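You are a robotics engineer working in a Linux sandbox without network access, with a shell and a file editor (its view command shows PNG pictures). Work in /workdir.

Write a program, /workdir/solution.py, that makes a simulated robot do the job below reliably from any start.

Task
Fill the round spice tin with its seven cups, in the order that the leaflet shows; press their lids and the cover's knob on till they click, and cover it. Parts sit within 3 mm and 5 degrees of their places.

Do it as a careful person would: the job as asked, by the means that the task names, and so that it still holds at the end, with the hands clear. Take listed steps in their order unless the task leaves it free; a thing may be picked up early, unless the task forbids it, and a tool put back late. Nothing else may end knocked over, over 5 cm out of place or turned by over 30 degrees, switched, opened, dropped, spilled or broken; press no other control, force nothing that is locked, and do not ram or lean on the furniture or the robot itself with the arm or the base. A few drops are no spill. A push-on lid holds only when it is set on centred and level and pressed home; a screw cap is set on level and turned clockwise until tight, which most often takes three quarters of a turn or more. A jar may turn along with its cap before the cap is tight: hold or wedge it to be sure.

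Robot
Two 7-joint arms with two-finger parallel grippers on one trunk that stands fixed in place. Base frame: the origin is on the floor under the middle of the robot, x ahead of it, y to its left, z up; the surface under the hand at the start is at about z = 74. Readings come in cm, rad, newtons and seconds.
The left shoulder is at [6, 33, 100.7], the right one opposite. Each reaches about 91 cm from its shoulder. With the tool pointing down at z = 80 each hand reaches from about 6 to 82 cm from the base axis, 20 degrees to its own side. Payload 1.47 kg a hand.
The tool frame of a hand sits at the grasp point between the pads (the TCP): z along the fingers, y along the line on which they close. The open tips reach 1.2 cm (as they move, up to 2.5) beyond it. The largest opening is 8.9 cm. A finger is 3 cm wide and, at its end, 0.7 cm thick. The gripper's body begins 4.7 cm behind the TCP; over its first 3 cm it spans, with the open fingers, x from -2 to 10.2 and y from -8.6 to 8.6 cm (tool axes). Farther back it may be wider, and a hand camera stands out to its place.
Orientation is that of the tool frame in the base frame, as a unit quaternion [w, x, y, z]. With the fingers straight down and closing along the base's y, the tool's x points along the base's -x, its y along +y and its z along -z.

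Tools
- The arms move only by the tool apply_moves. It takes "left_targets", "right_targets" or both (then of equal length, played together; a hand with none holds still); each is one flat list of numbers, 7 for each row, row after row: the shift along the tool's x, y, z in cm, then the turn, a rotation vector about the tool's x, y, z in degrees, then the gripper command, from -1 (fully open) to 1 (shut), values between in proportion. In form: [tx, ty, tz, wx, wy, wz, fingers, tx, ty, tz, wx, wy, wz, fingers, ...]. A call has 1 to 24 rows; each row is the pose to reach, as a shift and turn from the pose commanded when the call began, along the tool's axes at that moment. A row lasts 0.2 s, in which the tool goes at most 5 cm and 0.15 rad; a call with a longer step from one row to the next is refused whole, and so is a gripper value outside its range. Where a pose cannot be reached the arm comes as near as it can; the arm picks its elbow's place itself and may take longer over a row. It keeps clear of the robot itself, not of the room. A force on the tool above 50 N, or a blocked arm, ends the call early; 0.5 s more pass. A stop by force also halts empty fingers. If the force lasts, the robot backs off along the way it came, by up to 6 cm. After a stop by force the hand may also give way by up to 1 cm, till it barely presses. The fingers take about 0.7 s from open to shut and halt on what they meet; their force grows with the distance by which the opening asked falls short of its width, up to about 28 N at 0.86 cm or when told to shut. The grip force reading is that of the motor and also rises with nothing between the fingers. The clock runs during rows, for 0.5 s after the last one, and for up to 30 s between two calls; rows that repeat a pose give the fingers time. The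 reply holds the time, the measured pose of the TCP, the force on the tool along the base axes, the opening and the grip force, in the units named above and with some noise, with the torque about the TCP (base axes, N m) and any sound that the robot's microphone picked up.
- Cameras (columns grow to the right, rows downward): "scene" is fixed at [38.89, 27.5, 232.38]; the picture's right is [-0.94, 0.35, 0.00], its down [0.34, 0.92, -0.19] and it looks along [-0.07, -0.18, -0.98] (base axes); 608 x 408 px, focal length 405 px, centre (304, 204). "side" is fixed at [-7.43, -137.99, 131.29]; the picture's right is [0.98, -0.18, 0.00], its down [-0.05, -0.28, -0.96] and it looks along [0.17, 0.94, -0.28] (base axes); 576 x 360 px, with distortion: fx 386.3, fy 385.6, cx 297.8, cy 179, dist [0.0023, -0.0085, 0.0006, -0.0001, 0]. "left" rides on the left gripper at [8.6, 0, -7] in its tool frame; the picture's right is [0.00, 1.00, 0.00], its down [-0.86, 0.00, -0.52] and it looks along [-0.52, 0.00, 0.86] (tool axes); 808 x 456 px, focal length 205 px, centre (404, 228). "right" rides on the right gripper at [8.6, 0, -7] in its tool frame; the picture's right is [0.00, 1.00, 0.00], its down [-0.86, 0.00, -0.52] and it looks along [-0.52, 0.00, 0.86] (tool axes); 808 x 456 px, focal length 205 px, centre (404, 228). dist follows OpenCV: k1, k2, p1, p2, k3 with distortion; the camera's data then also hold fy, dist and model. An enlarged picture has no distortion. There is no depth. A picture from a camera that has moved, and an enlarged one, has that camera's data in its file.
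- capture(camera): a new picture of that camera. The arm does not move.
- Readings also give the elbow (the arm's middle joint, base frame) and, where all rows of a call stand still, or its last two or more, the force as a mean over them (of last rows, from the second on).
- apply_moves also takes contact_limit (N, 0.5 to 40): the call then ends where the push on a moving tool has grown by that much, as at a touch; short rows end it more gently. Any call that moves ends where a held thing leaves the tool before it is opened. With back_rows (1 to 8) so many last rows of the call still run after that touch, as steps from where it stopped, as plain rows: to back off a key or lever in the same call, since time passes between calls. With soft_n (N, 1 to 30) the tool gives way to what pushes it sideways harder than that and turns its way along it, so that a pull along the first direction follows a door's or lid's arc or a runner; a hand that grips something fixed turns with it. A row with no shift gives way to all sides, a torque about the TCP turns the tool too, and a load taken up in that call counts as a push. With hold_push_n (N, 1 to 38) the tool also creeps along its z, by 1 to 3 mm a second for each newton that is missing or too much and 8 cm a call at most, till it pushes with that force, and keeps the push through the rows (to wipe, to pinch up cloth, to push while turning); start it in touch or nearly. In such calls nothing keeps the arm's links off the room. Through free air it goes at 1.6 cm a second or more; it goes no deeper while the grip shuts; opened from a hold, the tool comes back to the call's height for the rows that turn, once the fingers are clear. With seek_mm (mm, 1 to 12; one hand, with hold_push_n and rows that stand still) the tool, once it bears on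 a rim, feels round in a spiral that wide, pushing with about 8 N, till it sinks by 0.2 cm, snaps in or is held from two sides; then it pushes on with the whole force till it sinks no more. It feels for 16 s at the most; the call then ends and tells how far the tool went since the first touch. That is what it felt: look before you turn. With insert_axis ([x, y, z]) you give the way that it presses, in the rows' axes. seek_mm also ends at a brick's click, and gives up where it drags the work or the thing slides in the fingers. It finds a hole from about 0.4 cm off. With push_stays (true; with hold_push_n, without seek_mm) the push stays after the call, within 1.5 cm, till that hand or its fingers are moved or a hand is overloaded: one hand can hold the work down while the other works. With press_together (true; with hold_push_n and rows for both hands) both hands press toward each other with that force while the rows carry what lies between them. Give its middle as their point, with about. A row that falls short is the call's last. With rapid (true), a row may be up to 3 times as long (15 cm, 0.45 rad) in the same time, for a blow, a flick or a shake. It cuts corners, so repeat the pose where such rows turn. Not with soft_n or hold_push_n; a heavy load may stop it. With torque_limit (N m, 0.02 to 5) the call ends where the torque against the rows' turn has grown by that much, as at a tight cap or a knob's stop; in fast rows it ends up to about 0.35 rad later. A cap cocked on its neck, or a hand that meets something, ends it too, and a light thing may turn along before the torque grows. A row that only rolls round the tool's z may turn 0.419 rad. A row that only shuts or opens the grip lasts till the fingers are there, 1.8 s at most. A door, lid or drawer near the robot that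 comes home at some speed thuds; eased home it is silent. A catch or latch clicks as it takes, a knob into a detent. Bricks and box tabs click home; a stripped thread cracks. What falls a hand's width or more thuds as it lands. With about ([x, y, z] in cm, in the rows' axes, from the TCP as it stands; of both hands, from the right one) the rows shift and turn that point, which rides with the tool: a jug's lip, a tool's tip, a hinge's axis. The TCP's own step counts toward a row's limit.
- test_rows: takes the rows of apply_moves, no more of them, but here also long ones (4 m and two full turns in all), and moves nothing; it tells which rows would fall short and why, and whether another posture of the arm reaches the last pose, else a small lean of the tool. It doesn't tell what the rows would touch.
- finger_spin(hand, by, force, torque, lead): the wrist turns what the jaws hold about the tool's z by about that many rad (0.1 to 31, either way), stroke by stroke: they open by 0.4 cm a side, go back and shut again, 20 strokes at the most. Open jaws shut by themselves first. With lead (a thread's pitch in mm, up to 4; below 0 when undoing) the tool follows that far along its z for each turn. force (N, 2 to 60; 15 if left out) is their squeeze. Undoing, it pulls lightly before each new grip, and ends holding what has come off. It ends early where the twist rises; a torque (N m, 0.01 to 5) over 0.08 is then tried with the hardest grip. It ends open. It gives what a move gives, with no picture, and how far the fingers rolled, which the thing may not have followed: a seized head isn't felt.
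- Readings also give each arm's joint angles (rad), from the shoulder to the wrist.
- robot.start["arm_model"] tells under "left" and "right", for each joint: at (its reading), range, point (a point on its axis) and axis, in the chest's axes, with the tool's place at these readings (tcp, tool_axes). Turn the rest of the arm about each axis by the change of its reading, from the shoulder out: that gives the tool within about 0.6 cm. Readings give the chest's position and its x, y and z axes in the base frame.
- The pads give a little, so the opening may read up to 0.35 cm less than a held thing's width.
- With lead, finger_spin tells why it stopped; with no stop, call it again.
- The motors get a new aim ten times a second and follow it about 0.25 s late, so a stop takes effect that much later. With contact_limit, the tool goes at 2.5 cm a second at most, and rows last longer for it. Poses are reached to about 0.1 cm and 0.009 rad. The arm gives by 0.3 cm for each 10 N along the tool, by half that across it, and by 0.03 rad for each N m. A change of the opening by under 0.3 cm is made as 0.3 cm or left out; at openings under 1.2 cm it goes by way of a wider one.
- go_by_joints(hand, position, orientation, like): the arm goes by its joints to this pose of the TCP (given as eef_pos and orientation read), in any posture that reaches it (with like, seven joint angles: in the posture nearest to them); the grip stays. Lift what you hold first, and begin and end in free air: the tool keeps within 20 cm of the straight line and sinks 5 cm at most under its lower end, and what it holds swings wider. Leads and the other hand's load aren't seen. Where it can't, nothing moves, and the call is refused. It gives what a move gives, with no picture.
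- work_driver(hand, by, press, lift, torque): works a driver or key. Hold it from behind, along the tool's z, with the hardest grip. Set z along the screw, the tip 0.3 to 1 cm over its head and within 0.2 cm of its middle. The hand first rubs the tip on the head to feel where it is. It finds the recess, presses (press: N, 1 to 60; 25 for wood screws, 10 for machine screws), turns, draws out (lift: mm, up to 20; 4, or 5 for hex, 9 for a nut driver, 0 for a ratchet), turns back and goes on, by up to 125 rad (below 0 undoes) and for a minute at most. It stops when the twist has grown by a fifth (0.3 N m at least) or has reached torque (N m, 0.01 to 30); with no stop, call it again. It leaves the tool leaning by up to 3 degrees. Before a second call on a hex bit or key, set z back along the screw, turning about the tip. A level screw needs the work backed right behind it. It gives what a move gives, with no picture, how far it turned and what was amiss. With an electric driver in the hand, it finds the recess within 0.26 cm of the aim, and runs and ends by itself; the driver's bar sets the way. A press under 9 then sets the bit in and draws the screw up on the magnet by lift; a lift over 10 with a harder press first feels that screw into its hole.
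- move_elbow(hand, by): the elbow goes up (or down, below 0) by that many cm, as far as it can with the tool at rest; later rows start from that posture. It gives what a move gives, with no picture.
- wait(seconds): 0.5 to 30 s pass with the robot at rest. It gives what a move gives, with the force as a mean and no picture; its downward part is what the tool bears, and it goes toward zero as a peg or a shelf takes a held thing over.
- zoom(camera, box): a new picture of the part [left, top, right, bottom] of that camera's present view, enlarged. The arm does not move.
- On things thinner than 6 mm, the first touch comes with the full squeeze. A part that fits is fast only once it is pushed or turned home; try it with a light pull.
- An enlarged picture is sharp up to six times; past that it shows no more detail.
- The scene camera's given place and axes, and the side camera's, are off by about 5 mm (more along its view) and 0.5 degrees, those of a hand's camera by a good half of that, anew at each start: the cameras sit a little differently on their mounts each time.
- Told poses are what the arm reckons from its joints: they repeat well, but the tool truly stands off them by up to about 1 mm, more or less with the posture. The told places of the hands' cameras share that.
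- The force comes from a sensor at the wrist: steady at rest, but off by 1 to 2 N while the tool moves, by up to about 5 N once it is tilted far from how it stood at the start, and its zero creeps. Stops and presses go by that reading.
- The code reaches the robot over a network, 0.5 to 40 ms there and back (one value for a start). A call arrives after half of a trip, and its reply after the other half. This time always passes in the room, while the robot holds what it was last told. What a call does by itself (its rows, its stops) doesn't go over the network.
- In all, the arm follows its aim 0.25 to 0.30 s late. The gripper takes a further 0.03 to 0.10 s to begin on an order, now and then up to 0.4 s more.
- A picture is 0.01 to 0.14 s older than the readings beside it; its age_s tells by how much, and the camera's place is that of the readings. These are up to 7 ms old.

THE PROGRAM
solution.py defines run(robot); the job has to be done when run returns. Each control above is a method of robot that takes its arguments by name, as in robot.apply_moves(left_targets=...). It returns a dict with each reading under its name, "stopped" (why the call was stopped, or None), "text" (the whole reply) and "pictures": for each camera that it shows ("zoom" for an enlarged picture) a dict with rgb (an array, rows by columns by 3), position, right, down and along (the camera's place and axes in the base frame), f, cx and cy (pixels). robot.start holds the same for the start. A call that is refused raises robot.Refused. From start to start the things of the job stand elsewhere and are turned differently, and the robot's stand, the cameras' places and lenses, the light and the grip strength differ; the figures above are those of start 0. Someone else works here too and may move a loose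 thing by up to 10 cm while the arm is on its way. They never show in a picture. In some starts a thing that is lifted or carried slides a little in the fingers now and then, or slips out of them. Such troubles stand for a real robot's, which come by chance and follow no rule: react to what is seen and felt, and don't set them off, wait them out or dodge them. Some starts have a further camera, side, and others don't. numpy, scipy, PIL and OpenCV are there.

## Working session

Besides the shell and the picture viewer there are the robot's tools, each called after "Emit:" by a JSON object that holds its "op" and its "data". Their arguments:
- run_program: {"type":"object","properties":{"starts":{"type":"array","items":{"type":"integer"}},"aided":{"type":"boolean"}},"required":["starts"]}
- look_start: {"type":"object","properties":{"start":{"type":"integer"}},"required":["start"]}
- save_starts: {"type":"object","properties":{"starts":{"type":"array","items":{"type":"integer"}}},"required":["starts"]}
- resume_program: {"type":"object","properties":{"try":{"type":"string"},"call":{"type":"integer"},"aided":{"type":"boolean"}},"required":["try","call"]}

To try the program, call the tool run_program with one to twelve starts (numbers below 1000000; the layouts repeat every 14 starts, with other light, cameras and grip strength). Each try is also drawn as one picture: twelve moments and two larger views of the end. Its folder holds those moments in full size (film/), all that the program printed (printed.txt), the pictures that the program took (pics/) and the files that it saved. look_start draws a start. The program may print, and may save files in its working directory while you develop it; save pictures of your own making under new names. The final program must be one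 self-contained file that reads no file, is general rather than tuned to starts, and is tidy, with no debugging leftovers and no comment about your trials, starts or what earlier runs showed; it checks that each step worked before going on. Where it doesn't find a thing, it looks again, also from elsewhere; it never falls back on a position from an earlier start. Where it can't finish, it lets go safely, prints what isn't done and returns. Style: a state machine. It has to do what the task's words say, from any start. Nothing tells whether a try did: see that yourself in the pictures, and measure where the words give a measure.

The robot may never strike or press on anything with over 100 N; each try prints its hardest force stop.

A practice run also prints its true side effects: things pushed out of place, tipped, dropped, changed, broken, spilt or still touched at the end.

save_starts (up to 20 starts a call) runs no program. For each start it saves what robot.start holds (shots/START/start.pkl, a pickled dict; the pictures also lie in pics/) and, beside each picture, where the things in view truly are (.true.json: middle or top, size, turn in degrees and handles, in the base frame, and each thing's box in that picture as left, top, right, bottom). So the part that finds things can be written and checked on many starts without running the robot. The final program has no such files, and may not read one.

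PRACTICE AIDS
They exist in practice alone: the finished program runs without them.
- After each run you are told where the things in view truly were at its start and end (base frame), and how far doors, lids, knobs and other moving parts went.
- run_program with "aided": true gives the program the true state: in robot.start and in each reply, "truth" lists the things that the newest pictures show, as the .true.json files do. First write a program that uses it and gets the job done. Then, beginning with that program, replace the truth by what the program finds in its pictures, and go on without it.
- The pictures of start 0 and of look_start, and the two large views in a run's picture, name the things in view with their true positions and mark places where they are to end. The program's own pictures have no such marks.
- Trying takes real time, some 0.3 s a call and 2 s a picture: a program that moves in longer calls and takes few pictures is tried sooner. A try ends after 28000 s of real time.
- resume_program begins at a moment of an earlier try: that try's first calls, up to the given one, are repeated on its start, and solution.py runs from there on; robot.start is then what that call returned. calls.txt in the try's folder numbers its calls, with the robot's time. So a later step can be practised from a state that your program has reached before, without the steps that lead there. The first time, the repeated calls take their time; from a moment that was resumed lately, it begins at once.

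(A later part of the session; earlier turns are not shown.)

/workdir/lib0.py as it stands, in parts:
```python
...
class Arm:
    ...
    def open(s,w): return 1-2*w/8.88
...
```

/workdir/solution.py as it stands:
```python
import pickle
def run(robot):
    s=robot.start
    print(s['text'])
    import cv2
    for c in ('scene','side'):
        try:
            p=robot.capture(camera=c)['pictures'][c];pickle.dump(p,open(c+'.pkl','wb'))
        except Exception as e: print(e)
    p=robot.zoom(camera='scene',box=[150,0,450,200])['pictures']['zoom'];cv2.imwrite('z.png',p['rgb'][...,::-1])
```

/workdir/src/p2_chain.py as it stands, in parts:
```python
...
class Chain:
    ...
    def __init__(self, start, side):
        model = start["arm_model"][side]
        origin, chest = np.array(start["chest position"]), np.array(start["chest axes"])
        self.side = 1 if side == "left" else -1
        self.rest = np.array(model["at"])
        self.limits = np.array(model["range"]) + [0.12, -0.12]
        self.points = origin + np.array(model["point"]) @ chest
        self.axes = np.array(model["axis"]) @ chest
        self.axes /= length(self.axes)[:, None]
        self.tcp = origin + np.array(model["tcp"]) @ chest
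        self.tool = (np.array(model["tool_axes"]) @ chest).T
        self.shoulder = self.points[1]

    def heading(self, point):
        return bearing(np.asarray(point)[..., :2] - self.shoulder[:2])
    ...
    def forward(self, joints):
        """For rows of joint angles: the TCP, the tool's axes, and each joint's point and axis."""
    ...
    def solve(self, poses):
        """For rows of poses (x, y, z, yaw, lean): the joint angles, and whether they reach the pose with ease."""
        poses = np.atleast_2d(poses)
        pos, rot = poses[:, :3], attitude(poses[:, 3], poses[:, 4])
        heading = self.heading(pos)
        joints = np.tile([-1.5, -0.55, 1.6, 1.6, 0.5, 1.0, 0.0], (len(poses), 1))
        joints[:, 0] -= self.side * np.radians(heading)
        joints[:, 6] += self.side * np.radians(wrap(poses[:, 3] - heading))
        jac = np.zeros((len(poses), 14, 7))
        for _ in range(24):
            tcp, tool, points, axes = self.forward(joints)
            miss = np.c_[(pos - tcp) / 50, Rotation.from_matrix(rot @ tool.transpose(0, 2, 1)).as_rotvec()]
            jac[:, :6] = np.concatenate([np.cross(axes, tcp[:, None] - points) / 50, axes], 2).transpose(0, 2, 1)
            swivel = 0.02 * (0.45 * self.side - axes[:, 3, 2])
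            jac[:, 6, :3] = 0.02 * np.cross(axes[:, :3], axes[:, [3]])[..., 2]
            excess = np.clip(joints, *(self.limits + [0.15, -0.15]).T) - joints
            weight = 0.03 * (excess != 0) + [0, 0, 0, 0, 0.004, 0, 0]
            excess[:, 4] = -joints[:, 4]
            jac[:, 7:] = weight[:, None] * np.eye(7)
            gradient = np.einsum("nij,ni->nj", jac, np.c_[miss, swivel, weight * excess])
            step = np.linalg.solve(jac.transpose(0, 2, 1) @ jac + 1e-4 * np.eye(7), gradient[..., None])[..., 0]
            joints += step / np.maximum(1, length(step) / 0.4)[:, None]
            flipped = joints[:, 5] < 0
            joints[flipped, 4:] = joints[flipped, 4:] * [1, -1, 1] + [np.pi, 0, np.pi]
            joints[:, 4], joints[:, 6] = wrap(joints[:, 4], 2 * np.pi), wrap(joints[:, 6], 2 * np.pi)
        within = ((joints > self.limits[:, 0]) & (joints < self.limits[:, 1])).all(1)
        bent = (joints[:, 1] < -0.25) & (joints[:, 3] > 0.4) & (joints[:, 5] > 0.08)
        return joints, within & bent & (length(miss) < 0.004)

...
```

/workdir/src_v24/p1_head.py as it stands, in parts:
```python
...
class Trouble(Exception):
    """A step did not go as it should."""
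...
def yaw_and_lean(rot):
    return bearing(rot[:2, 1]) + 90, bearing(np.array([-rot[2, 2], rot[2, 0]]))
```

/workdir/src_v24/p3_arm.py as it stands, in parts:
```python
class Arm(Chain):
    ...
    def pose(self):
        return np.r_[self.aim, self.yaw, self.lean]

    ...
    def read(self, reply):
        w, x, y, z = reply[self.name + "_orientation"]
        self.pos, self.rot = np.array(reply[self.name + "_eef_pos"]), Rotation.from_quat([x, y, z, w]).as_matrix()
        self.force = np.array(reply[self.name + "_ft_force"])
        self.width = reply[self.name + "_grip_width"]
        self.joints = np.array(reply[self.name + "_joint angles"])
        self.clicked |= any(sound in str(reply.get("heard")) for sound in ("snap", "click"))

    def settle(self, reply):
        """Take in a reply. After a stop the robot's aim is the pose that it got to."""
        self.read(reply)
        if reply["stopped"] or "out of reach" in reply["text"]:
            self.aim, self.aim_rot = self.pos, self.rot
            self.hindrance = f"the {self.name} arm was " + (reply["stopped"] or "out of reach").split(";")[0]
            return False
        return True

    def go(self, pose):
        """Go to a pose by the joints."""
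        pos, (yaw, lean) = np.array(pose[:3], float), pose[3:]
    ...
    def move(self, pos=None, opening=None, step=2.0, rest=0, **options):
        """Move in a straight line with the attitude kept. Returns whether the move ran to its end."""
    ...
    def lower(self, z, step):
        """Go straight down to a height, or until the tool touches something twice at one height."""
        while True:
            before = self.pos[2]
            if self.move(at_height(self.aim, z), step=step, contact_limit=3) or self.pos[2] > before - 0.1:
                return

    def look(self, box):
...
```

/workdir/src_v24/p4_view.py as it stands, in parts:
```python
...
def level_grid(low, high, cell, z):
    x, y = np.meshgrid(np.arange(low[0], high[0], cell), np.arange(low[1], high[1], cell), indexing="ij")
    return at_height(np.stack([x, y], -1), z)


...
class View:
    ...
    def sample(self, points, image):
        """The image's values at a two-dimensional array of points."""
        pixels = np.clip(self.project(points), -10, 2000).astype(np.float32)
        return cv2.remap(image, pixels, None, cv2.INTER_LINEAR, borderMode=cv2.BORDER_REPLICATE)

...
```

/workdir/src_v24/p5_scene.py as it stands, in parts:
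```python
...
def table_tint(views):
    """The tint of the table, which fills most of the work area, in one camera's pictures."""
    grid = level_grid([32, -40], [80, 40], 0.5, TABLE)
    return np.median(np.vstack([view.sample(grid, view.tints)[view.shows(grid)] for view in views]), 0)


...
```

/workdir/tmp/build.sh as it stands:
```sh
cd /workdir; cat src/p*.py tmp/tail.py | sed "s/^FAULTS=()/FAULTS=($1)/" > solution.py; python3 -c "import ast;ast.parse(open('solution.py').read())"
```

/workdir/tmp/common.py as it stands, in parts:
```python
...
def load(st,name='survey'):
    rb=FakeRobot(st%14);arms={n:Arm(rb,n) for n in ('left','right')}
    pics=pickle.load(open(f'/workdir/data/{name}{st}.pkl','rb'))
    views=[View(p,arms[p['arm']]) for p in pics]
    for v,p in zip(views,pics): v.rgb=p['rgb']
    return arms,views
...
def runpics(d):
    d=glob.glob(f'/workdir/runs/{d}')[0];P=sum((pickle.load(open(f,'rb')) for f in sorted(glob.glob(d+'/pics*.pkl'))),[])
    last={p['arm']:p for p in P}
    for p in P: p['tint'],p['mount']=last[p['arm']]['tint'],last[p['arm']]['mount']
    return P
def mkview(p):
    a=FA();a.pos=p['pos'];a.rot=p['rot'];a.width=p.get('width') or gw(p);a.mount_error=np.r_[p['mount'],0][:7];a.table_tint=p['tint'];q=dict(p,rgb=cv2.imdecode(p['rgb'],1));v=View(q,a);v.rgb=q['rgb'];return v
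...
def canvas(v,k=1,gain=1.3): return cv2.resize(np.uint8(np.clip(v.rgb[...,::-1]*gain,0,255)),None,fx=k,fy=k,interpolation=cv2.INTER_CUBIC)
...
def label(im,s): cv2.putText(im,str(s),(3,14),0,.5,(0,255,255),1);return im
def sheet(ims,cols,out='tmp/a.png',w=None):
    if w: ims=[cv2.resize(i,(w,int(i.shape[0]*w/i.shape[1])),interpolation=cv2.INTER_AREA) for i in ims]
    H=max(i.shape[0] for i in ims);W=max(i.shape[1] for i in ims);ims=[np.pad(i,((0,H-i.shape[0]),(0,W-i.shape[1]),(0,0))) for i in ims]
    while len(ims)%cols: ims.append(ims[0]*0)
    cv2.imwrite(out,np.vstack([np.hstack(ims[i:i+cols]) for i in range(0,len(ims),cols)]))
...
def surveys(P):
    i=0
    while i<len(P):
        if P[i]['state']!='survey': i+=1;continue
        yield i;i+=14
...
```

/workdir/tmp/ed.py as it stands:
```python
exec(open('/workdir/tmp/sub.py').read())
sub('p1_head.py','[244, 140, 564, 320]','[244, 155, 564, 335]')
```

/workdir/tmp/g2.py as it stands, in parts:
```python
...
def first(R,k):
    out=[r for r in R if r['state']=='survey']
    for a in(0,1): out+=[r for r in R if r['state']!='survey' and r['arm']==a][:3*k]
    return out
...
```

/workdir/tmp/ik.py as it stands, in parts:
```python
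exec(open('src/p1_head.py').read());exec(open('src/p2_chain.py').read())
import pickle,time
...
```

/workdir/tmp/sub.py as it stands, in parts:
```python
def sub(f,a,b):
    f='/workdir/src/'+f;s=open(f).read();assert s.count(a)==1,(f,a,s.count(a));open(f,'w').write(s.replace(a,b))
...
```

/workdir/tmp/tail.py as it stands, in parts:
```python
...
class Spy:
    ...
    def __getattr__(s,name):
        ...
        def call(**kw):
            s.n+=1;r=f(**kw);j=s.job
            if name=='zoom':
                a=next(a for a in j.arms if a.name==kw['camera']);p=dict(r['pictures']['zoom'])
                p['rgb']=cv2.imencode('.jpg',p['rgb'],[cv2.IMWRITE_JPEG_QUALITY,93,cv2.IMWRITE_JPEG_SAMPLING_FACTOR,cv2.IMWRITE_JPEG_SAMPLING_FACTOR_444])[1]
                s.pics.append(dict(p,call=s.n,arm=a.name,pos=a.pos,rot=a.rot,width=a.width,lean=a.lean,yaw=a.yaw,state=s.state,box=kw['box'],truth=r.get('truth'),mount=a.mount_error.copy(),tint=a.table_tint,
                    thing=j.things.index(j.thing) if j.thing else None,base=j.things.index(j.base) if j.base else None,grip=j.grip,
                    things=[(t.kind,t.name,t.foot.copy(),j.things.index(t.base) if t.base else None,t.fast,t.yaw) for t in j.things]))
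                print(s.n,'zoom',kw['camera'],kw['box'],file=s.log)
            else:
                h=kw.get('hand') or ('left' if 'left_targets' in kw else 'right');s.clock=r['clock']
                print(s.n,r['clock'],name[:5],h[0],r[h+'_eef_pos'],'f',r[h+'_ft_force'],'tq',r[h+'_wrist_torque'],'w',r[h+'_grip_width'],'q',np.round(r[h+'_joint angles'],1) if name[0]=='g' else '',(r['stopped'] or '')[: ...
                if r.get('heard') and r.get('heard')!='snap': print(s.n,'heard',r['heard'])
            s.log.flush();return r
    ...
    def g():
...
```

Emit:
{"op": "resume_program", "data": {"try": "030_start208", "call": 1147}}

```text
start 208: the program ran to its end; ended at 1987 s after 3 calls; force stops 0; side effects: none; picture: runs/031_start208/film.png
truly, at the start (base frame, cm): turmeric cup middle [47.8, -14.3, 76.0], turned 96.0 degrees; chilli powder cup middle [73.3, -5.0, 76.0], turned 95.0 degrees; urad dal cup middle [50.3, -22.8, 76.0], turned 100.0 degrees; mustard seed cup middle [46.4, -2.6, 76.0], turned 116.0 degrees; masoor dal cup middle [61.8, -21.1, 76.0], turned -92.0 degrees; cardamom cup middle [79.2, -19.8, 76.0], turned -131.0 degrees; cumin cup middle [60.1, -5.5, 76.0], turned -34.0 degrees; big steel cover middle [69.8, 34.3, 75.2], turned 95.0 degrees; window cup lid middle [44.4, 32.3, 75.0], turned 111.0 degrees; window cup lid middle [41.5, 41.0, 75.0], turned 160.0 degrees; window cup lid middle [51.2, 42.6, 75.0], turned 143.0 degrees; window cup lid middle [66.2, -13.0, 75.0], turned 99.0 degrees; window cup lid middle [71.6, -23.6, 75.0], turned 100.0 degrees; window cup lid middle [80.6, -6.7, 75.0], turned -172.0 degrees; window cup lid middle [91.2, -19.0, 75.0], turned -74.0 degrees; black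 cover knob middle [44.5, -24.8, 75.4], turned 63.0 degrees
truly, at the end (base frame, cm): turmeric cup middle [63.8, 10.3, 76.4], turned -40.0 degrees; chilli powder cup middle [64.4, 4.0, 76.4], turned 134.0 degrees; urad dal cup middle [69.6, 7.7, 76.4], turned 178.0 degrees; mustard seed cup middle [68.9, 13.7, 76.4], turned -136.0 degrees; masoor dal cup middle [63.3, 16.5, 76.4], turned 178.0 degrees; cardamom cup middle [58.3, 12.8, 76.4], turned -83.0 degrees; cumin cup middle [58.9, 6.7, 76.4], turned -166.0 degrees; big steel cover middle [69.8, 34.3, 75.2], turned 95.0 degrees; window cup lid middle [44.4, 32.3, 75.0], turned 111.0 degrees; window cup lid middle [41.5, 41.0, 75.0], turned 160.0 degrees; window cup lid middle [51.2, 42.6, 75.0], turned 143.0 degrees; window cup lid middle [66.2, -13.0, 75.0], turned 99.0 degrees; window cup lid middle [71.6, -23.6, 75.0], turned 100.0 degrees; window cup lid middle [80.6, -6.7, 75.0], turned -172.0 degrees; window cup lid middle [91.2, -19.0, 75.0], turned -74.0 degrees; black cover knob middle [51.4, 29.2, 75.4], turned 44.0 degrees
clock: 1986.5
left_eef_pos: [41.63, 40.03, 78.5]
left_orientation: [-0.012, 0.994, 0.109, 0.001]
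left_ft_force: [1.2, -0.5, 1.4]
left_wrist_torque: [0.1, 0.17, -0.02]
left_grip_width: 2.68
left_gripper_force: 0.1
left_joint angles: [-1.529, 0.091, 1.314, 2.634, -0.239, 0.49, 0.213]
left_elbow: [11.21, 36.71, 129.82]
right_eef_pos: [28.02, -33.0, 106.01]
right_orientation: [0.001, 1.0, 0.002, -0.001]
right_ft_force: [0.7, -1.3, 0.0]
right_wrist_torque: [0.2, 0.12, -0.03]
right_grip_width: 8.89
right_gripper_force: 0.1
right_joint angles: [-0.956, -1.121, 0.49, 2.44, 0.443, 1.752, -0.646]
right_elbow: [-6.0, -11.69, 117.59]
left joints allow a turn about the tool's z of: [3.84, -2.793]
the left forearm leant on something, up to 65 N
chest position: [0.01, -0.0, 100.7]
chest axes: [[1.0, 0.0, 0.0], [0.0, 1.0, -0.0001], [0.0, 0.0001, 1.0]]
hardest press of base, trunk or arm so far: 63 N
stops so far: 1
stopped in row 17 (left hand): the arm was blocked (forearm on something outside); the commanded pose is now the measured one
```

```bash
cd /workdir; ls runs/031_start208 runs/031_start208/pics | head -30; cat runs/007_start0/printed.txt | cut -c1-260 | head -20
```

```text
runs/031_start208:
calls.txt
film
film.png
pics
printed.txt
scene.pkl
side.pkl
solution.py
z.png

runs/031_start208/pics:
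1220_scene.json
1220_scene.png
1221_side.json
1221_side.png
1222_zoom.json
1222_zoom.png
t=6.2 right p=[ 40.04 -22.06 110.  ] e=[ 0.04 -0.06  0.  ] r=[-0.2  0.2  0.1] f=[-0.3 -0.2 -0.4] w=8.88 q=[ 0.48 -0.55 -0.1   2.21 -0.13  1.32  0.42] el=[-3.31, -38.51, 128.41]  
t=7.8 right p=[ 60.01 -21.98 110.02] e=[0.01 0.02 0.02] r=[-0.2 -0.5 -0.1] f=[-0.2 -0.2  0.5] w=8.88 q=[ 0.42 -0.11 -0.17  1.95 -0.18  0.83  0.33] el=[8.21, -32.99, 130.41]  
t=9.7 right p=[ 34.97 -40.02 104.88] e=[-0.03 -0.02 -0.12] r=[0.  0.2 0. ] f=[-0.7  0.1  0. ] w=8.88 q=[ 0.27 -0.77 -0.37  2.42 -0.26  1.37  0.03] el=[-9.81, -39.31, 125.19]  
t=13.2 left p=[ 38.73  16.62 109.28] e=[ -1.27 -11.38  -0.72] r=[-13.7  -4.6 111.1] f=[ 0.   0.1 -0.2] w=8.88 q=[ 0.38 -0.37  0.04  2.05  0.08  1.47 -1.55] el=[0.61, 34.99, 129.89] stopped in row 12 (left hand): the arm was blocked (forearm on something outsid
t=17.0 left p=[ 55.    24.99 109.93] e=[ 0.   -0.01 -0.07] r=[-0.1  0.   0.2] f=[-0.5  0.2  0.8] w=8.88 q=[-0.05 -0.3   0.22  2.15 -0.02  0.81  0.18] el=[2.1, 31.71, 130.19]  {'hardest press of base, trunk or arm so far': '41 N', 'stops so far': 1}
t=18.8 left p=[ 57.95  20.02 102.88] e=[-0.05  0.02 -0.12] r=[ 0.1 -0.3  0.1] f=[-1.4  0.8  2.2] w=8.88 q=[-1.1  -0.57  1.25  2.61 -0.36 -0.43  0.85] el=[4.0, 18.0, 126.31]  {'hardest press of base, trunk or arm so far': '41 N', 'stops so far': 1}
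```

View /workdir/runs/031_start208/z.png

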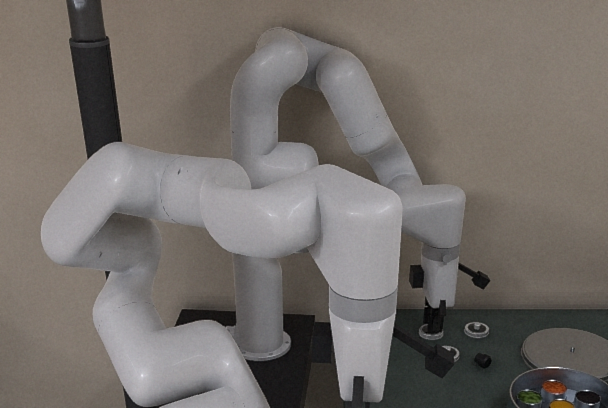

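```bash
cd /workdir && cat src/p*.py > solution.py && cat >> solution.py <<'EOF'
np.set_printoptions(precision=2,suppress=True,linewidth=200)
class Spy:
    def __init__(s,r): s.r=r;s.start=r.start;s.Refused=r.Refused
    def __getattr__(s,n):
        def f(**k):
            r=getattr(s.r,n)(**k)
            print(n[:6],len(k.get('left_targets',[]))//7,r['clock'],r['left_eef_pos'],np.array(r['left_joint angles']),r['left_elbow'],'sw',s.a.forward(np.array([r['left_joint angles']]))[3][0,3,2].round(2),r['stopped'] or '',[l for l in r['text'].split('\n') if 'leant' in l or 'elbow ' in l]);return r
        return f
def run(robot):
    s=Spy(robot);a=s.a=Arm(s,'left');a.yaw,a.lean=round(a.yaw),0
    p=a.pose.copy();print(robot.start['left_elbow'],a.joints)
    a.move([41.6,41,87.1],opening=2.7,rest=3)
    for z in (85,83,81): a.lower(z,.3)
    a.read(s.move_elbow(hand='left',by=-3))
    a.move(rest=10);a.move(rest=10)
    a.move(a.aim+[0,0,.1],step=.01)
    a.move([41.6,41,87.1])
    a.go(p)
    a.move([41.6,41,87.1]);a.move([41.6,41,81]);a.move([41.6,41,87.1])
    a.go(p)
    a.move([41.6,41,87.1]);a.lower(81,1.5);a.move([41.6,41,87.1])
    a.go([60,15,90,-15,0])
    a.move([62,15,90]);a.lower(84,.3);a.move([62,15,90]);a.lower(84,.3);a.move([62,15,90]);a.lower(84,.3);a.move([62,15,90]);a.lower(84,.3)
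EOF
```

```text
(no output)
```

Emit:
{"op": "resume_program", "data": {"try": "020_start208", "call": 275}}

```text
start 208: the program ran to its end; ended at 489 s after 26 calls; force stops 0; side effects: none; picture: runs/032_start208/film.png
truly, at the start (base frame, cm): turmeric cup middle [47.8, -14.3, 76.0], turned 96.0 degrees; chilli powder cup middle [73.3, -5.0, 76.0], turned 95.0 degrees; urad dal cup middle [50.3, -22.8, 76.0], turned 100.0 degrees; mustard seed cup middle [46.4, -2.6, 76.0], turned 116.0 degrees; masoor dal cup middle [61.8, -21.1, 76.0], turned -92.0 degrees; cardamom cup middle [79.2, -19.8, 76.0], turned -131.0 degrees; cumin cup middle [60.1, -5.5, 76.0], turned -34.0 degrees; big steel cover middle [69.8, 34.3, 75.2], turned 95.0 degrees; window cup lid middle [44.4, 32.3, 75.0], turned 111.0 degrees; window cup lid middle [41.5, 41.0, 75.0], turned 160.0 degrees; window cup lid middle [51.2, 42.6, 75.0], turned 143.0 degrees; window cup lid middle [66.2, -13.0, 75.0], turned 99.0 degrees; window cup lid middle [71.6, -23.6, 75.0], turned 100.0 degrees; window cup lid middle [80.6, -6.7, 75.0], turned -172.0 degrees; window cup lid middle [91.2, -19.0, 75.0], turned -74.0 degrees; black cover knob middle [44.5, -24.8, 75.4], turned 63.0 degrees
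truly, at the end (base frame, cm): turmeric cup middle [63.9, 10.3, 76.4], turned 123.0 degrees; chilli powder cup middle [64.3, 4.1, 76.4], turned 162.0 degrees; urad dal cup middle [69.5, 7.7, 76.4], turned -174.0 degrees; mustard seed cup middle [69.0, 13.8, 76.4], turned -170.0 degrees; masoor dal cup middle [63.4, 16.5, 76.4], turned -89.0 degrees; cardamom cup middle [58.4, 12.7, 76.4], turned -10.0 degrees; cumin cup middle [59.0, 6.7, 76.4], turned -38.0 degrees; big steel cover middle [69.8, 34.3, 75.2], turned 95.0 degrees; window cup lid middle [44.4, 32.3, 75.0], turned 111.0 degrees; window cup lid middle [41.5, 41.0, 75.0], turned 160.0 degrees; window cup lid middle [51.2, 42.6, 75.0], turned 143.0 degrees; window cup lid middle [66.2, -13.0, 75.0], turned 99.0 degrees; window cup lid middle [71.6, -23.6, 75.0], turned 100.0 degrees; window cup lid middle [80.6, -6.7, 75.0], turned -172.0 degrees; window cup lid middle [91.2, -19.0, 75.0], turned -74.0 degrees; black cover knob middle [44.5, -24.8, 75.4], turned 63.0 degrees
6 [41.66, 41.01, 81.03] [-1.68 -0.46  1.51  2.57  0.72  0.74 -0.53] [12.61, 21.01, 127.1] sw 0.44  []
apply_ 11 443.4 [41.67, 41.01, 81.04] [-1.68 -0.46  1.51  2.57  0.71  0.74 -0.53] [12.61, 21.0, 127.2] sw 0.44  []
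apply_ 11 446.1 [41.66, 41.01, 81.04] [-1.68 -0.46  1.51  2.57  0.71  0.74 -0.53] [12.61, 21.0, 127.2] sw 0.44  []
apply_ 10 448.7 [41.65, 41.0, 81.14] [-1.67 -0.46  1.5   2.57  0.71  0.74 -0.52] [12.5, 21.01, 127.2] sw 0.44  []
apply_ 4 450.2 [41.65, 41.0, 87.18] [-1.47 -0.58  1.21  2.52  0.67  0.97 -0.52] [9.4, 18.1, 126.29] sw 0.51  []
go_by_ 0 451.3 [39.58, 40.6, 87.08] [-1.2  -0.48  0.98  2.6   0.52  0.89 -0.39] [6.09, 21.2, 128.0] sw 0.38  []
apply_ 2 453.1 [41.57, 41.01, 87.04] [-1.27 -0.4   1.04  2.54  0.46  0.86 -0.35] [7.69, 23.1, 128.71] sw 0.34  []
apply_ 4 454.4 [41.54, 41.0, 81.03] [-1.48 -0.17  1.29  2.61  0.3   0.6  -0.21] [10.7, 29.01, 129.79] sw 0.16  []
apply_ 4 455.8 [41.57, 41.05, 87.06] [-1.26 -0.39  1.03  2.54  0.45  0.86 -0.34] [7.6, 23.3, 128.8] sw 0.33  []
go_by_ 0 457.5 [39.63, 40.6, 87.03] [-1.2  -0.48  0.98  2.6   0.51  0.89 -0.39] [6.11, 21.29, 128.11] sw 0.38  []
apply_ 2 458.6 [41.62, 40.96, 87.14] [-1.27 -0.4   1.04  2.54  0.45  0.86 -0.34] [7.69, 23.21, 128.79] sw 0.33  []
apply_ 5 461.6 [41.63, 40.97, 81.07] [-1.48 -0.17  1.29  2.61  0.29  0.6  -0.21] [10.72, 29.0, 129.79] sw 0.16  []
apply_ 4 463.0 [41.6, 41.04, 87.11] [-1.27 -0.4   1.04  2.54  0.46  0.86 -0.35] [7.7, 23.01, 128.7] sw 0.34  []
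go_by_ 0 465.0 [60.05, 15.01, 89.95] [-2.05 -0.61  2.18  1.69  0.54  1.14 -0.28] [18.61, 18.0, 123.12] sw 0.47  []
apply_ 2 466.0 [62.01, 15.0, 89.96] [-2.12 -0.67  2.2   1.59  0.57  1.18 -0.3 ] [20.31, 17.62, 121.8] sw 0.5  []
apply_ 21 470.8 [62.06, 15.03, 83.98] [-2.13 -0.75  2.24  1.66  0.65  1.07 -0.35] [21.29, 16.2, 119.9] sw 0.53  []
apply_ 4 472.1 [62.0, 14.98, 89.99] [-2.11 -0.67  2.2   1.6   0.58  1.18 -0.3 ] [20.2, 17.59, 121.8] sw 0.5  []
apply_ 21 476.9 [62.03, 15.03, 84.01] [-2.14 -0.74  2.26  1.66  0.64  1.06 -0.34] [21.39, 16.49, 120.09] sw 0.52  []
apply_ 4 478.3 [61.99, 15.01, 90.0] [-2.11 -0.67  2.19  1.6   0.58  1.18 -0.3 ] [20.21, 17.51, 121.82] sw 0.51  []
apply_ 21 483.0 [62.0, 14.99, 84.04] [-2.14 -0.74  2.26  1.66  0.64  1.06 -0.34] [21.41, 16.39, 120.11] sw 0.52  []
apply_ 4 484.4 [62.03, 15.01, 90.01] [-2.1  -0.67  2.19  1.59  0.58  1.19 -0.3 ] [20.19, 17.38, 121.7] sw 0.51  []
apply_ 21 489.2 [62.03, 15.01, 84.02] [-2.13 -0.74  2.25  1.66  0.65  1.07 -0.34] [21.39, 16.31, 120.0] sw 0.53  []
```

```bash
cd /workdir && head -7 runs/032_start208/printed.txt | cut -c1-200; python3 - <<'EOF'
import pickle,numpy as np
for i in range(14):
    s=pickle.load(open(f'shots/{i}/start.pkl','rb'));print(i,s['left_elbow'],s['right_elbow'],np.round(s['pictures']['scene']['position'],1),np.round(s['pictures']['scene']['right'],2))
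EOF
```

```text
[6.3, 20.89, 127.9] [-1.22 -0.49  1.    2.6   0.53  0.9  -0.41]
apply_ 5 433.5 [41.63, 41.0, 87.18] [-1.29 -0.41  1.06  2.54  0.47  0.87 -0.36] [7.81, 22.79, 128.59] sw 0.35  []
apply_ 7 435.5 [41.65, 41.0, 85.05] [-1.33 -0.34  1.12  2.56  0.45  0.78 -0.34] [8.82, 24.41, 129.09] sw 0.3  []
apply_ 7 437.4 [41.69, 40.99, 83.0] [-1.42 -0.28  1.22  2.58  0.41  0.7  -0.31] [9.91, 26.03, 129.4] sw 0.26  []
apply_ 7 439.4 [41.66, 41.01, 81.03] [-1.52 -0.18  1.33  2.61  0.32  0.6  -0.24] [10.91, 28.62, 129.7] sw 0.18  []
move_e 0 440.6 [41.66, 41.01, 81.03] [-1.68 -0.46  1.51  2.57  0.72  0.74 -0.53] [12.61, 21.01, 127.1] sw 0.44  []
apply_ 11 443.4 [41.67, 41.01, 81.04] [-1.68 -0.46  1.51  2.57  0.71  0.74 -0.53] [12.61, 21.0, 127.2] sw 0.44  []
0 [3.91, 35.49, 130.3] [6.7, -39.02, 129.89] [ 38.9  27.5 232.4] [-0.94  0.35  0.  ]
1 [7.0, 34.4, 130.4] [6.01, -53.4, 122.3] [  66.6 -114.1  210.4] [0.96 0.29 0.  ]
2 [7.68, 32.9, 130.39] [3.98, -44.59, 128.11] [-39.  -30.  233.8] [ 0.53 -0.85  0.  ]
3 [7.28, 35.21, 130.39] [5.29, -53.1, 122.7] [-72.2 -58.3 207.3] [ 0.67 -0.74  0.  ]
4 [3.11, 36.5, 130.1] [8.19, -31.51, 130.41] [   5.9 -119.4  172.5] [ 0.99 -0.1   0.  ]
5 [3.11, 46.1, 127.29] [8.0, -32.01, 130.39] [ 78.8 -39.3 196.1] [0.83 0.56 0.  ]
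6 [9.4, 55.78, 119.5] [8.71, -31.2, 130.3] [ 10.4 -14.1 231.2] [ 1. -0.  0.]
7 [7.5, 40.68, 129.41] [11.3, -46.71, 126.6] [-29.3 -35.6 228.4] [ 0.79 -0.61  0.  ]
8 [3.99, 37.41, 130.1] [5.79, -40.89, 129.4] [ 83.9 -51.4 191.2] [0.79 0.61 0.  ]
9 [17.4, 6.9, 109.5] [4.7, -36.19, 130.3] [ 15.   41.2 234.5] [-0.97  0.26  0.  ]
10 [10.7, 50.79, 124.1] [8.49, -31.39, 130.29] [ 50.5  41.3 224.3] [-0.79  0.61  0.  ]
11 [5.3, 37.7, 130.11] [6.48, -39.69, 129.7] [ -4.1 -27.5 232.1] [ 0.9  -0.43  0.  ]
12 [6.5, 35.2, 130.42] [11.12, -47.1, 126.4] [ 46.6  34.4 227.1] [-0.88  0.47  0.  ]
13 [4.02, 47.3, 126.71] [7.1, -38.11, 129.99] [  7.  -20.3 232.4] [ 0.99 -0.17  0.  ]
```

```bash
cd /workdir && cat > tmp/e.py <<'EOF'
exec(open('/workdir/tmp/sub.py').read())
f='p2_chain.py'
sub(f,'''        self.shoulder = self.points[1]
''','''        self.shoulder = self.points[1]
        self.tuck = 0.45    # how far the elbow is to be turned in, as the slope of its axis
''')
sub(f,'(0.45 * self.side - axes','(self.tuck * self.side - axes')
sub(f,'''        """Take in a reply. After a stop the robot's aim is the pose that it got to."""
''','''        """Take in a reply. After a stop the robot's aim is the pose that it got to.
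        An arm that has met the room keeps its elbow farther in from then on."""
''')
sub(f,'''.split(";")[0]
            return False
''','''.split(";")[0]
            if "on something outside" in self.hindrance:
                self.tuck, (self.yaw, self.lean) = 0.6, yaw_and_lean(self.rot)
                raise Trouble(self.hindrance)
            return False
''')
sub(f,'''        """Go straight down to a height, or until the tool touches something twice at one height."""
''','''        """Go straight down to a height, or until the tool touches something twice at one height.
        On the way down the elbow may swing outward by itself, so it is turned back in first."""
        elbow_axis = self.forward(self.joints[None])[3][0, 3]
        if 0.05 < self.side * elbow_axis[2] < self.tuck - 0.06:
            self.settle(self.robot.move_elbow(hand=self.name, by=-3))
''')
EOF
python3 tmp/e.py && python3 - <<'EOF'
s=open('/workdir/tmp/tail.py').read()
s=s.replace("np.round(r[h+'_joint angles'],1) if name[0]=='g' else ''","np.round(r[h+'_joint angles'],2)")
s=s.replace("                if r.get('heard') and r.get('heard')!='snap'","                for l in r['text'].split('\\n'):\n                    if 'leant' in l or 'hardest' in l and l!=s.__dict__.get('hard'): print(s.n,l);s.hard=l\n                if r.get('heard') and r.get('heard')!='snap'")
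open('/workdir/tmp/tail.py','w').write(s)
EOF
sh tmp/build.sh; grep -n leant solution.py | cut -c1-150
```

```text
Traceback (most recent call last):
  File "/workdir/tmp/e.py", line 8, in <module>
    sub(f,'''        """Take in a reply. After a stop the robot's aim is the pose that it got to."""
    ~~~^^^^^^^^^^^^^^^^^^^^^^^^^^^^^^^^^^^^^^^^^^^^^^^^^^^^^^^^^^^^^^^^^^^^^^^^^^^^^^^^^^^^^^^^^^^^^
    ''','''        """Take in a reply. After a stop the robot's aim is the pose that it got to.
    ^^^^^^^^^^^^^^^^^^^^^^^^^^^^^^^^^^^^^^^^^^^^^^^^^^^^^^^^^^^^^^^^^^^^^^^^^^^^^^^^^^^^^^^^^^^
            An arm that has met the room keeps its elbow farther in from then on."""
            ^^^^^^^^^^^^^^^^^^^^^^^^^^^^^^^^^^^^^^^^^^^^^^^^^^^^^^^^^^^^^^^^^^^^^^^^
    ''')
    ^^^^
  File "<string>", line 2, in sub
AssertionError: ('/workdir/src/p2_chain.py', '        """Take in a reply. After a stop the robot\'s aim is the pose that it got to."""\n', 0)
```

Emit:
{"op": "run_program", "data": {"starts": [208,400,401,402]}}

```text
start 208: the program ran to its end; ended at 1083 s after 715 calls; force stops 0; side effects: none; picture: runs/033_start208/film.png
truly, at the start (base frame, cm): turmeric cup middle [47.8, -14.3, 76.0], turned 96.0 degrees; chilli powder cup middle [73.3, -5.0, 76.0], turned 95.0 degrees; urad dal cup middle [50.3, -22.8, 76.0], turned 100.0 degrees; mustard seed cup middle [46.4, -2.6, 76.0], turned 116.0 degrees; masoor dal cup middle [61.8, -21.1, 76.0], turned -92.0 degrees; cardamom cup middle [79.2, -19.8, 76.0], turned -131.0 degrees; cumin cup middle [60.1, -5.5, 76.0], turned -34.0 degrees; big steel cover middle [69.8, 34.3, 75.2], turned 95.0 degrees; window cup lid middle [44.4, 32.3, 75.0], turned 111.0 degrees; window cup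 lid middle [41.5, 41.0, 75.0], turned 160.0 degrees; window cup lid middle [51.2, 42.6, 75.0], turned 143.0 degrees; window cup lid middle [66.2, -13.0, 75.0], turned 99.0 degrees; window cup lid middle [71.6, -23.6, 75.0], turned 100.0 degrees; window cup lid middle [80.6, -6.7, 75.0], turned -172.0 degrees; window cup lid middle [91.2, -19.0, 75.0], turned -74.0 degrees; black cover knob middle [44.5, -24.8, 75.4], turned 63.0 degrees
truly, at the end (base frame, cm): turmeric cup middle [64.0, 10.3, 76.4], turned 74.0 degrees; chilli powder cup middle [64.6, 4.1, 76.4], turned 161.0 degrees; urad dal cup middle [69.5, 7.7, 76.4], turned 171.0 degrees; mustard seed cup middle [69.0, 13.7, 76.4], turned -171.0 degrees; masoor dal cup middle [63.3, 16.4, 76.4], turned -89.0 degrees; cardamom cup middle [58.4, 12.6, 76.4], turned -171.0 degrees; cumin cup middle [59.0, 6.6, 76.4], turned -38.0 degrees; big steel cover middle [63.9, 10.2, 80.8], turned 73.0 degrees; window cup lid middle [64.6, 4.1, 78.7], turned 85.0 degrees; window cup lid middle [69.5, 7.7, 78.7], turned 126.0 degrees; window cup lid middle [69.0, 13.7, 78.7], turned 114.0 degrees; window cup lid middle [64.0, 10.3, 78.7], turned 116.0 degrees; window cup lid middle [59.0, 6.6, 78.7], turned 130.0 degrees; window cup lid middle [58.4, 12.6, 78.7], turned -150.0 degrees; window cup lid middle [63.3, 16.4, 78.7], turned -30.0 degrees; black cover knob middle [63.9, 10.2, 82.3], turned 120.0 degrees
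[call 49] In approach: the turmeric is not to be seen where it was.
The tin is filled and covered.
calls 715 clock 1083.0

start 400: the program ran to its end; ended at 1140 s after 763 calls; force stops 0; side effects: none; picture: runs/033_start400/film.png
truly, at the start (base frame, cm): turmeric cup middle [42.4, -24.4, 76.0], turned -149.0 degrees; chilli powder cup middle [62.6, -13.3, 76.0], turned 70.0 degrees; urad dal cup middle [40.3, 3.0, 76.0], turned -89.0 degrees; mustard seed cup middle [51.4, -4.5, 76.0], turned 87.0 degrees; masoor dal cup middle [30.7, -16.0, 76.0], turned -71.0 degrees; cardamom cup middle [67.3, -21.2, 76.0], turned -132.0 degrees; cumin cup middle [50.0, -16.0, 76.0], turned 14.0 degrees; big steel cover middle [66.0, 43.4, 75.2], turned -4.0 degrees; window cup lid middle [43.6, 29.4, 75.0], turned -95.0 degrees; window cup lid middle [30.0, 24.7, 75.0], turned -47.0 degrees; window cup lid middle [34.3, 11.4, 75.0], turned -66.0 degrees; window cup lid middle [73.8, -3.3, 75.0], turned 100.0 degrees; window cup lid middle [71.8, -11.8, 75.0], turned -94.0 degrees; window cup lid middle [42.3, -4.2, 75.0], turned -161.0 degrees; window cup lid middle [76.7, -22.3, 75.0], turned 99.0 degrees; black cover knob middle [86.8, -22.3, 75.4], turned 136.0 degrees
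truly, at the end (base frame, cm): turmeric cup middle [58.9, 11.5, 76.4], turned -123.0 degrees; chilli powder cup middle [59.3, 5.2, 76.4], turned 136.0 degrees; urad dal cup middle [64.6, 8.5, 76.4], turned -85.0 degrees; mustard seed cup middle [64.3, 14.7, 76.4], turned 157.0 degrees; masoor dal cup middle [58.8, 17.6, 76.4], turned -53.0 degrees; cardamom cup middle [53.5, 14.4, 76.4], turned 177.0 degrees; cumin cup middle [53.7, 8.1, 76.4], turned 12.0 degrees; big steel cover middle [59.0, 11.5, 80.8], turned -36.0 degrees; window cup lid middle [64.3, 14.7, 78.7], turned -108.0 degrees; window cup lid middle [64.6, 8.5, 78.7], turned -113.0 degrees; window cup lid middle [59.3, 5.2, 78.7], turned -87.0 degrees; window cup lid middle [53.5, 14.4, 78.7], turned 86.0 degrees; window cup lid middle [58.9, 11.5, 78.7], turned -138.0 degrees; window cup lid middle [58.8, 17.6, 78.7], turned 134.0 degrees; black cover knob middle [59.0, 11.5, 82.3], turned -156.0 degrees; thumb nut middle [51.0, -29.6, 74.8], turned 91.0 degrees
[call 77] In approach: the mustard is not to be seen where it was.
474 heard thud
[call 474] In grasp: the right arm was stopped in row 5 (right hand): the held thing left the tool.
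The tin is filled and covered.
calls 763 clock 1140.3

start 401: the program ran to its end; ended at 898 s after 596 calls; force stops 0; side effects: none; picture: runs/033_start401/film.png
truly, at the start (base frame, cm): turmeric cup middle [39.7, 16.1, 76.0], turned 155.0 degrees; chilli powder cup middle [67.1, -1.1, 76.0], turned 98.0 degrees; urad dal cup middle [45.0, -10.4, 76.0], turned -31.0 degrees; mustard seed cup middle [44.2, -0.1, 76.0], turned -12.0 degrees; masoor dal cup middle [55.6, -18.6, 76.0], turned -90.0 degrees; cardamom cup middle [70.6, -22.1, 76.0], turned -82.0 degrees; cumin cup middle [35.0, -5.7, 76.0], turned 7.0 degrees; big steel cover middle [69.4, 42.7, 75.2], turned 86.0 degrees; window cup lid middle [47.8, 36.8, 75.0], turned 85.0 degrees; window cup lid middle [55.3, 52.2, 75.0], turned 3.0 degrees; window cup lid middle [40.0, 26.1, 75.0], turned -2.0 degrees; window cup lid middle [80.8, -19.7, 75.0], turned 179.0 degrees; window cup lid middle [55.9, -8.2, 75.0], turned -127.0 degrees; window cup lid middle [65.0, -9.1, 75.0], turned 58.0 degrees; window cup lid middle [75.1, -10.4, 75.0], turned 72.0 degrees; black cover knob middle [58.5, -0.2, 75.4], turned 82.0 degrees
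truly, at the end (base frame, cm): turmeric cup middle [61.4, 14.2, 76.4], turned 163.0 degrees; chilli powder cup middle [61.1, 7.9, 76.4], turned 128.0 degrees; urad dal cup middle [66.8, 10.9, 76.4], turned -24.0 degrees; mustard seed cup middle [66.9, 17.1, 76.4], turned 58.0 degrees; masoor dal cup middle [61.8, 20.4, 76.4], turned -140.0 degrees; cardamom cup middle [56.2, 17.5, 76.4], turned 44.0 degrees; cumin cup middle [56.0, 11.2, 76.4], turned -21.0 degrees; big steel cover middle [61.5, 14.1, 80.8], turned 59.0 degrees; window cup lid middle [66.8, 10.9, 78.7], turned 60.0 degrees; window cup lid middle [61.8, 20.4, 78.7], turned 60.0 degrees; window cup lid middle [61.1, 7.9, 78.7], turned -15.0 degrees; window cup lid middle [56.2, 17.5, 78.7], turned -147.0 degrees; window cup lid middle [66.9, 17.1, 78.7], turned -102.0 degrees; window cup lid middle [61.4, 14.2, 78.7], turned 74.0 degrees; window cup lid middle [56.0, 11.2, 78.7], turned 123.0 degrees; black cover knob middle [61.5, 14.1, 82.3], turned 137.0 degrees
The tin is filled and covered.
calls 596 clock 898.4

start 402: the program ran to its end; ended at 907 s after 605 calls; force stops 0; side effects: none; picture: runs/033_start402/film.png
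truly, at the start (base frame, cm): turmeric cup middle [69.7, -7.2, 76.0], turned 59.0 degrees; chilli powder cup middle [78.2, 10.2, 76.0], turned 96.0 degrees; urad dal cup middle [37.8, -13.4, 76.0], turned -29.0 degrees; mustard seed cup middle [48.3, 13.5, 76.0], turned -30.0 degrees; masoor dal cup middle [80.9, -12.8, 76.0], turned -126.0 degrees; cardamom cup middle [66.5, 1.9, 76.0], turned 92.0 degrees; cumin cup middle [47.1, 5.0, 76.0], turned -14.0 degrees; big steel cover middle [74.2, 40.9, 75.2], turned 85.0 degrees; window cup lid middle [58.2, 56.2, 75.0], turned -147.0 degrees; window cup lid middle [57.9, 37.3, 75.0], turned 111.0 degrees; window cup lid middle [46.1, 41.7, 75.0], turned -24.0 degrees; window cup lid middle [51.3, -14.1, 75.0], turned -47.0 degrees; window cup lid middle [72.4, -15.8, 75.0], turned -162.0 degrees; window cup lid middle [73.7, 2.0, 75.0], turned 93.0 degrees; window cup lid middle [49.8, -4.8, 75.0], turned 29.0 degrees; black cover knob middle [57.2, 2.6, 75.4], turned 109.0 degrees
truly, at the end (base frame, cm): turmeric cup middle [63.2, 17.9, 76.4], turned 76.0 degrees; chilli powder cup middle [62.9, 11.7, 76.4], turned 30.0 degrees; urad dal cup middle [68.5, 14.5, 76.4], turned -18.0 degrees; mustard seed cup middle [68.7, 20.7, 76.4], turned 19.0 degrees; masoor dal cup middle [63.6, 24.1, 76.4], turned -140.0 degrees; cardamom cup middle [58.1, 21.3, 76.4], turned 80.0 degrees; cumin cup middle [57.7, 15.1, 76.4], turned 36.0 degrees; big steel cover middle [63.2, 17.9, 80.8], turned 64.0 degrees; window cup lid middle [63.6, 24.1, 78.7], turned -75.0 degrees; window cup lid middle [63.2, 17.9, 78.7], turned 91.0 degrees; window cup lid middle [62.9, 11.7, 78.7], turned -57.0 degrees; window cup lid middle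 [58.1, 21.3, 78.7], turned -34.0 degrees; window cup lid middle [57.7, 15.1, 78.7], turned -134.0 degrees; window cup lid middle [68.5, 14.5, 78.7], turned 101.0 degrees; window cup lid middle [68.7, 20.7, 78.7], turned 59.0 degrees; black cover knob middle [63.2, 17.9, 82.3], turned 153.0 degrees
The tin is filled and covered.
calls 605 clock 907.1
```

```bash
cd /workdir && python3 - <<'EOF'
s=open('tmp/e.py').read()
i=s.index("sub(f,'''        \"\"\"Take in a reply")
exec("exec(open('/workdir/tmp/sub.py').read())\nf='p3_arm.py'\n"+s[i:])
s=open('/workdir/tmp/tail.py').read()
s=s.replace("np.round(r[h+'_joint angles'],1) if name[0]=='g' else ''","np.round(r[h+'_joint angles'],2)")
s=s.replace("                if r.get('heard') and r.get('heard')!='snap'","                for l in r['text'].split('\\n'):\n                    if 'leant' in l or 'hardest' in l and l!=s.__dict__.get('hard'): print(s.n,l);s.hard=l\n                if r.get('heard') and r.get('heard')!='snap'")
open('/workdir/tmp/tail.py','w').write(s)
EOF
grep -n 'tuck' src/*.py | cut -c1-140; grep -c leant tmp/tail.py
grep -c snap runs/033_start400/log.txt; grep '== look lid\|== check lid\|identify\|!!' runs/033_start400/log.txt | cut -c1-120;  grep -B8 'left the tool' runs/033_start400/log.txt | cut -c1-160
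cat > tmp/v.py <<'EOF'
exec(open('/workdir/tmp/common.py').read())
P=runpics('033_start400');S=list(surveys(P));print(S)
ims=[label(canvas(mkview(P[i+8])),f'survey call {P[i+8]["call"]}') for i in (S[1],S[2])]
C=[p for p in P if p['state']=='check' and p['things'][p['thing']][0]=='lid']
ims+=[label(canvas(mkview(p)),p['call']) for p in (C[-1],[p for p in P if p['state']=='look'][-2])]
sheet(ims,2,w=600)
EOF
python3 tmp/v.py
```

```text
src/p2_chain.py:21:        self.tuck = 0.45    # how far the elbow is to be turned in, as the slope of its axis
src/p2_chain.py:54:            swivel = 0.02 * (self.tuck * self.side - axes[:, 3, 2])
src/p3_arm.py:41:                self.tuck, (self.yaw, self.lean) = 0.6, yaw_and_lean(self.rot)
src/p3_arm.py:90:        if 0.05 < self.side * elbow_axis[2] < self.tuck - 0.06:
src/p7_job.py:7:# for when the first has missed something, or the job is stuck.
1
8
   identify 1.6 17 17 [(2.45, 'chilli'), (2.51, 'mustard'), (2.59, 'masoor')]
   identify 0.5 17 17 [(2.45, 'chilli'), (2.51, 'mustard'), (2.59, 'masoor')]
   identify 0.7 17 17 [(2.45, 'chilli'), (2.51, 'mustard'), (2.59, 'masoor')]
!! the mustard is not to be seen where it was
   identify 0.7 16 16 [(2.43, 'mustard'), (2.53, 'chilli'), (2.64, 'masoor')]
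== look lid [42.28 -4.12 74.  ]
== check lid [59.02 11.57 77.85]
== check lid [59.01 11.63 77.7 ]
== look lid [43.69 29.5  74.  ]
== check lid [64.33 14.83 77.85]
== check lid [64.28 14.88 77.7 ]
== look lid [30.02 24.81 74.  ]
== check lid [64.64  8.53 77.85]
== check lid [64.69  8.67 77.7 ]
== look lid [34.32 11.49 74.  ]
== check lid [59.39  5.23 77.85]
== check lid [59.41  5.26 77.7 ]
== look lid [ 71.79 -11.71  74.  ]
!! the right arm was stopped in row 5 (right hand): the held thing left the tool
   identify 0.7 6 6 [(2.69, 'cover'), (2.93, 'lid'), (2.95, 'tin')]
== look lid [ 70.61 -12.41  74.  ]
== check lid [53.84  8.24 77.85]
== check lid [53.82  8.25 77.7 ]
== look lid [73.91 -3.22 74.  ]
== check lid [53.65 14.54 77.85]
== check lid [53.65 14.57 77.7 ]
== look lid [ 76.8  -22.25  74.  ]
== check lid [58.87 17.68 77.85]
== check lid [58.91 17.66 77.7 ]
   fit approach lid share 1.78 swell -0.017 slant 0.64 [ 71.87 -11.74  74.  ]
469 706.4 apply r [71.88, -11.76, 80.6] f [0.1, -0.3, -0.6] tq [0.04, -0.01, 0.0] w 2.73 q    
470 711.2 apply r [71.92, -11.71, 77.62] f [-0.3, -0.1, -0.4] tq [0.01, -0.06, 0.0] w 2.73 q    
471 zoom right [244, 155, 564, 335]
   fit approach lid share 0.88 swell -0.011 slant 0.84 [ 71.89 -11.71  74.  ]
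472 712.0 apply r [71.92, -11.72, 77.62] f [-0.3, 0.0, -0.5] tq [-0.01, -0.06, 0.0] w 2.73 q    
== grasp lid [ 71.89 -11.71  74.  ]
473 713.0 apply r [71.9, -11.7, 77.54] f [-0.3, -0.1, -0.2] tq [0.04, -0.05, 0.0] w 1.28 q    
474 714.9 apply r [71.83, -11.75, 87.08] f [-0.1, -0.1, -0.6] tq [0.01, -0.04, 0.0] w 0.0 q  stopped in row 5 (right hand): the held thing left the tool; the co
!! the right arm was stopped in row 5 (right hand): the held thing left the tool
[0, 22, 107]
```

View /workdir/tmp/a.png

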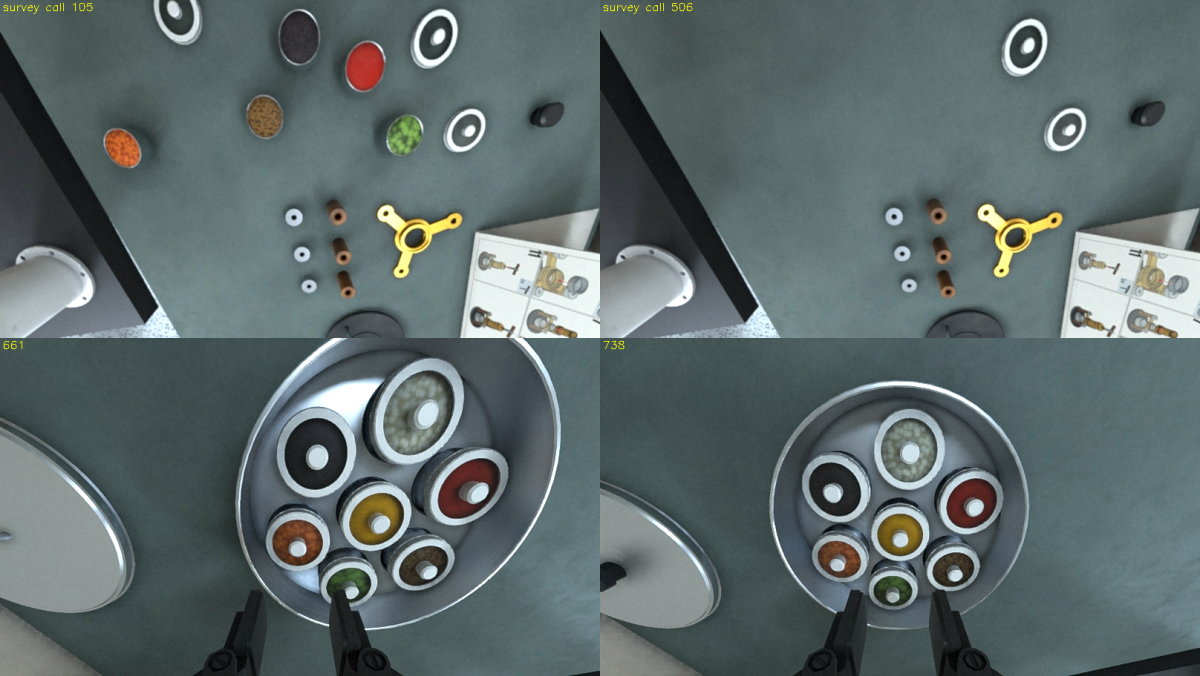

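```bash
cd /workdir && cat > tmp/v.py <<'EOF'
exec(open('/workdir/tmp/common.py').read())
P=runpics('033_start400')
for i in surveys(P):
    v=mkview(P[i+8]);g=level_grid([48,-32],[54,-26.5],.05,75.2);m=v.sample(g,v.tints)[...,0]-v.arm.table_tint[0]>.55
    print(P[i]['call'],g[m].mean(0),m.sum())
EOF
python3 tmp/v.py; sh tmp/build.sh && grep -c 'leant\|move_elbow' solution.py; awk 'length>120' src/p*.py; sed -n 30,56p src/p3_arm.py
```

```text
5 [ 51.08 -29.72  75.2 ] 1720
82 [ 51.06 -29.72  75.2 ] 1889
483 [ 51.04 -29.71  75.2 ] 1804
2
        self.joints = np.array(reply[self.name + "_joint angles"])
        self.clicked |= any(sound in str(reply.get("heard")) for sound in ("snap", "click"))

    def settle(self, reply):
        """Take in a reply. After a stop the robot's aim is the pose that it got to.
        An arm that has met the room keeps its elbow farther in from then on."""
        self.read(reply)
        if reply["stopped"] or "out of reach" in reply["text"]:
            self.aim, self.aim_rot = self.pos, self.rot
            self.hindrance = f"the {self.name} arm was " + (reply["stopped"] or "out of reach").split(";")[0]
            if "on something outside" in self.hindrance:
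                self.tuck, (self.yaw, self.lean) = 0.6, yaw_and_lean(self.rot)
                raise Trouble(self.hindrance)
            return False
        return True

    def go(self, pose):
        """Go to a pose by the joints."""
        pos, (yaw, lean) = np.array(pose[:3], float), pose[3:]
        x, y, z, w = Rotation.from_matrix(attitude(yaw, lean)).as_quat()
        reply = self.robot.go_by_joints(hand=self.name, position=pos.tolist(), orientation=[w, x, y, z],
                                        like=self.solve(pose)[0][0].tolist())
        self.aim, self.aim_rot, self.yaw, self.lean = pos, attitude(yaw, lean), yaw, lean
        if not self.settle(reply):
            self.yaw, self.lean = yaw_and_lean(self.rot)
            raise Trouble(self.hindrance)
```

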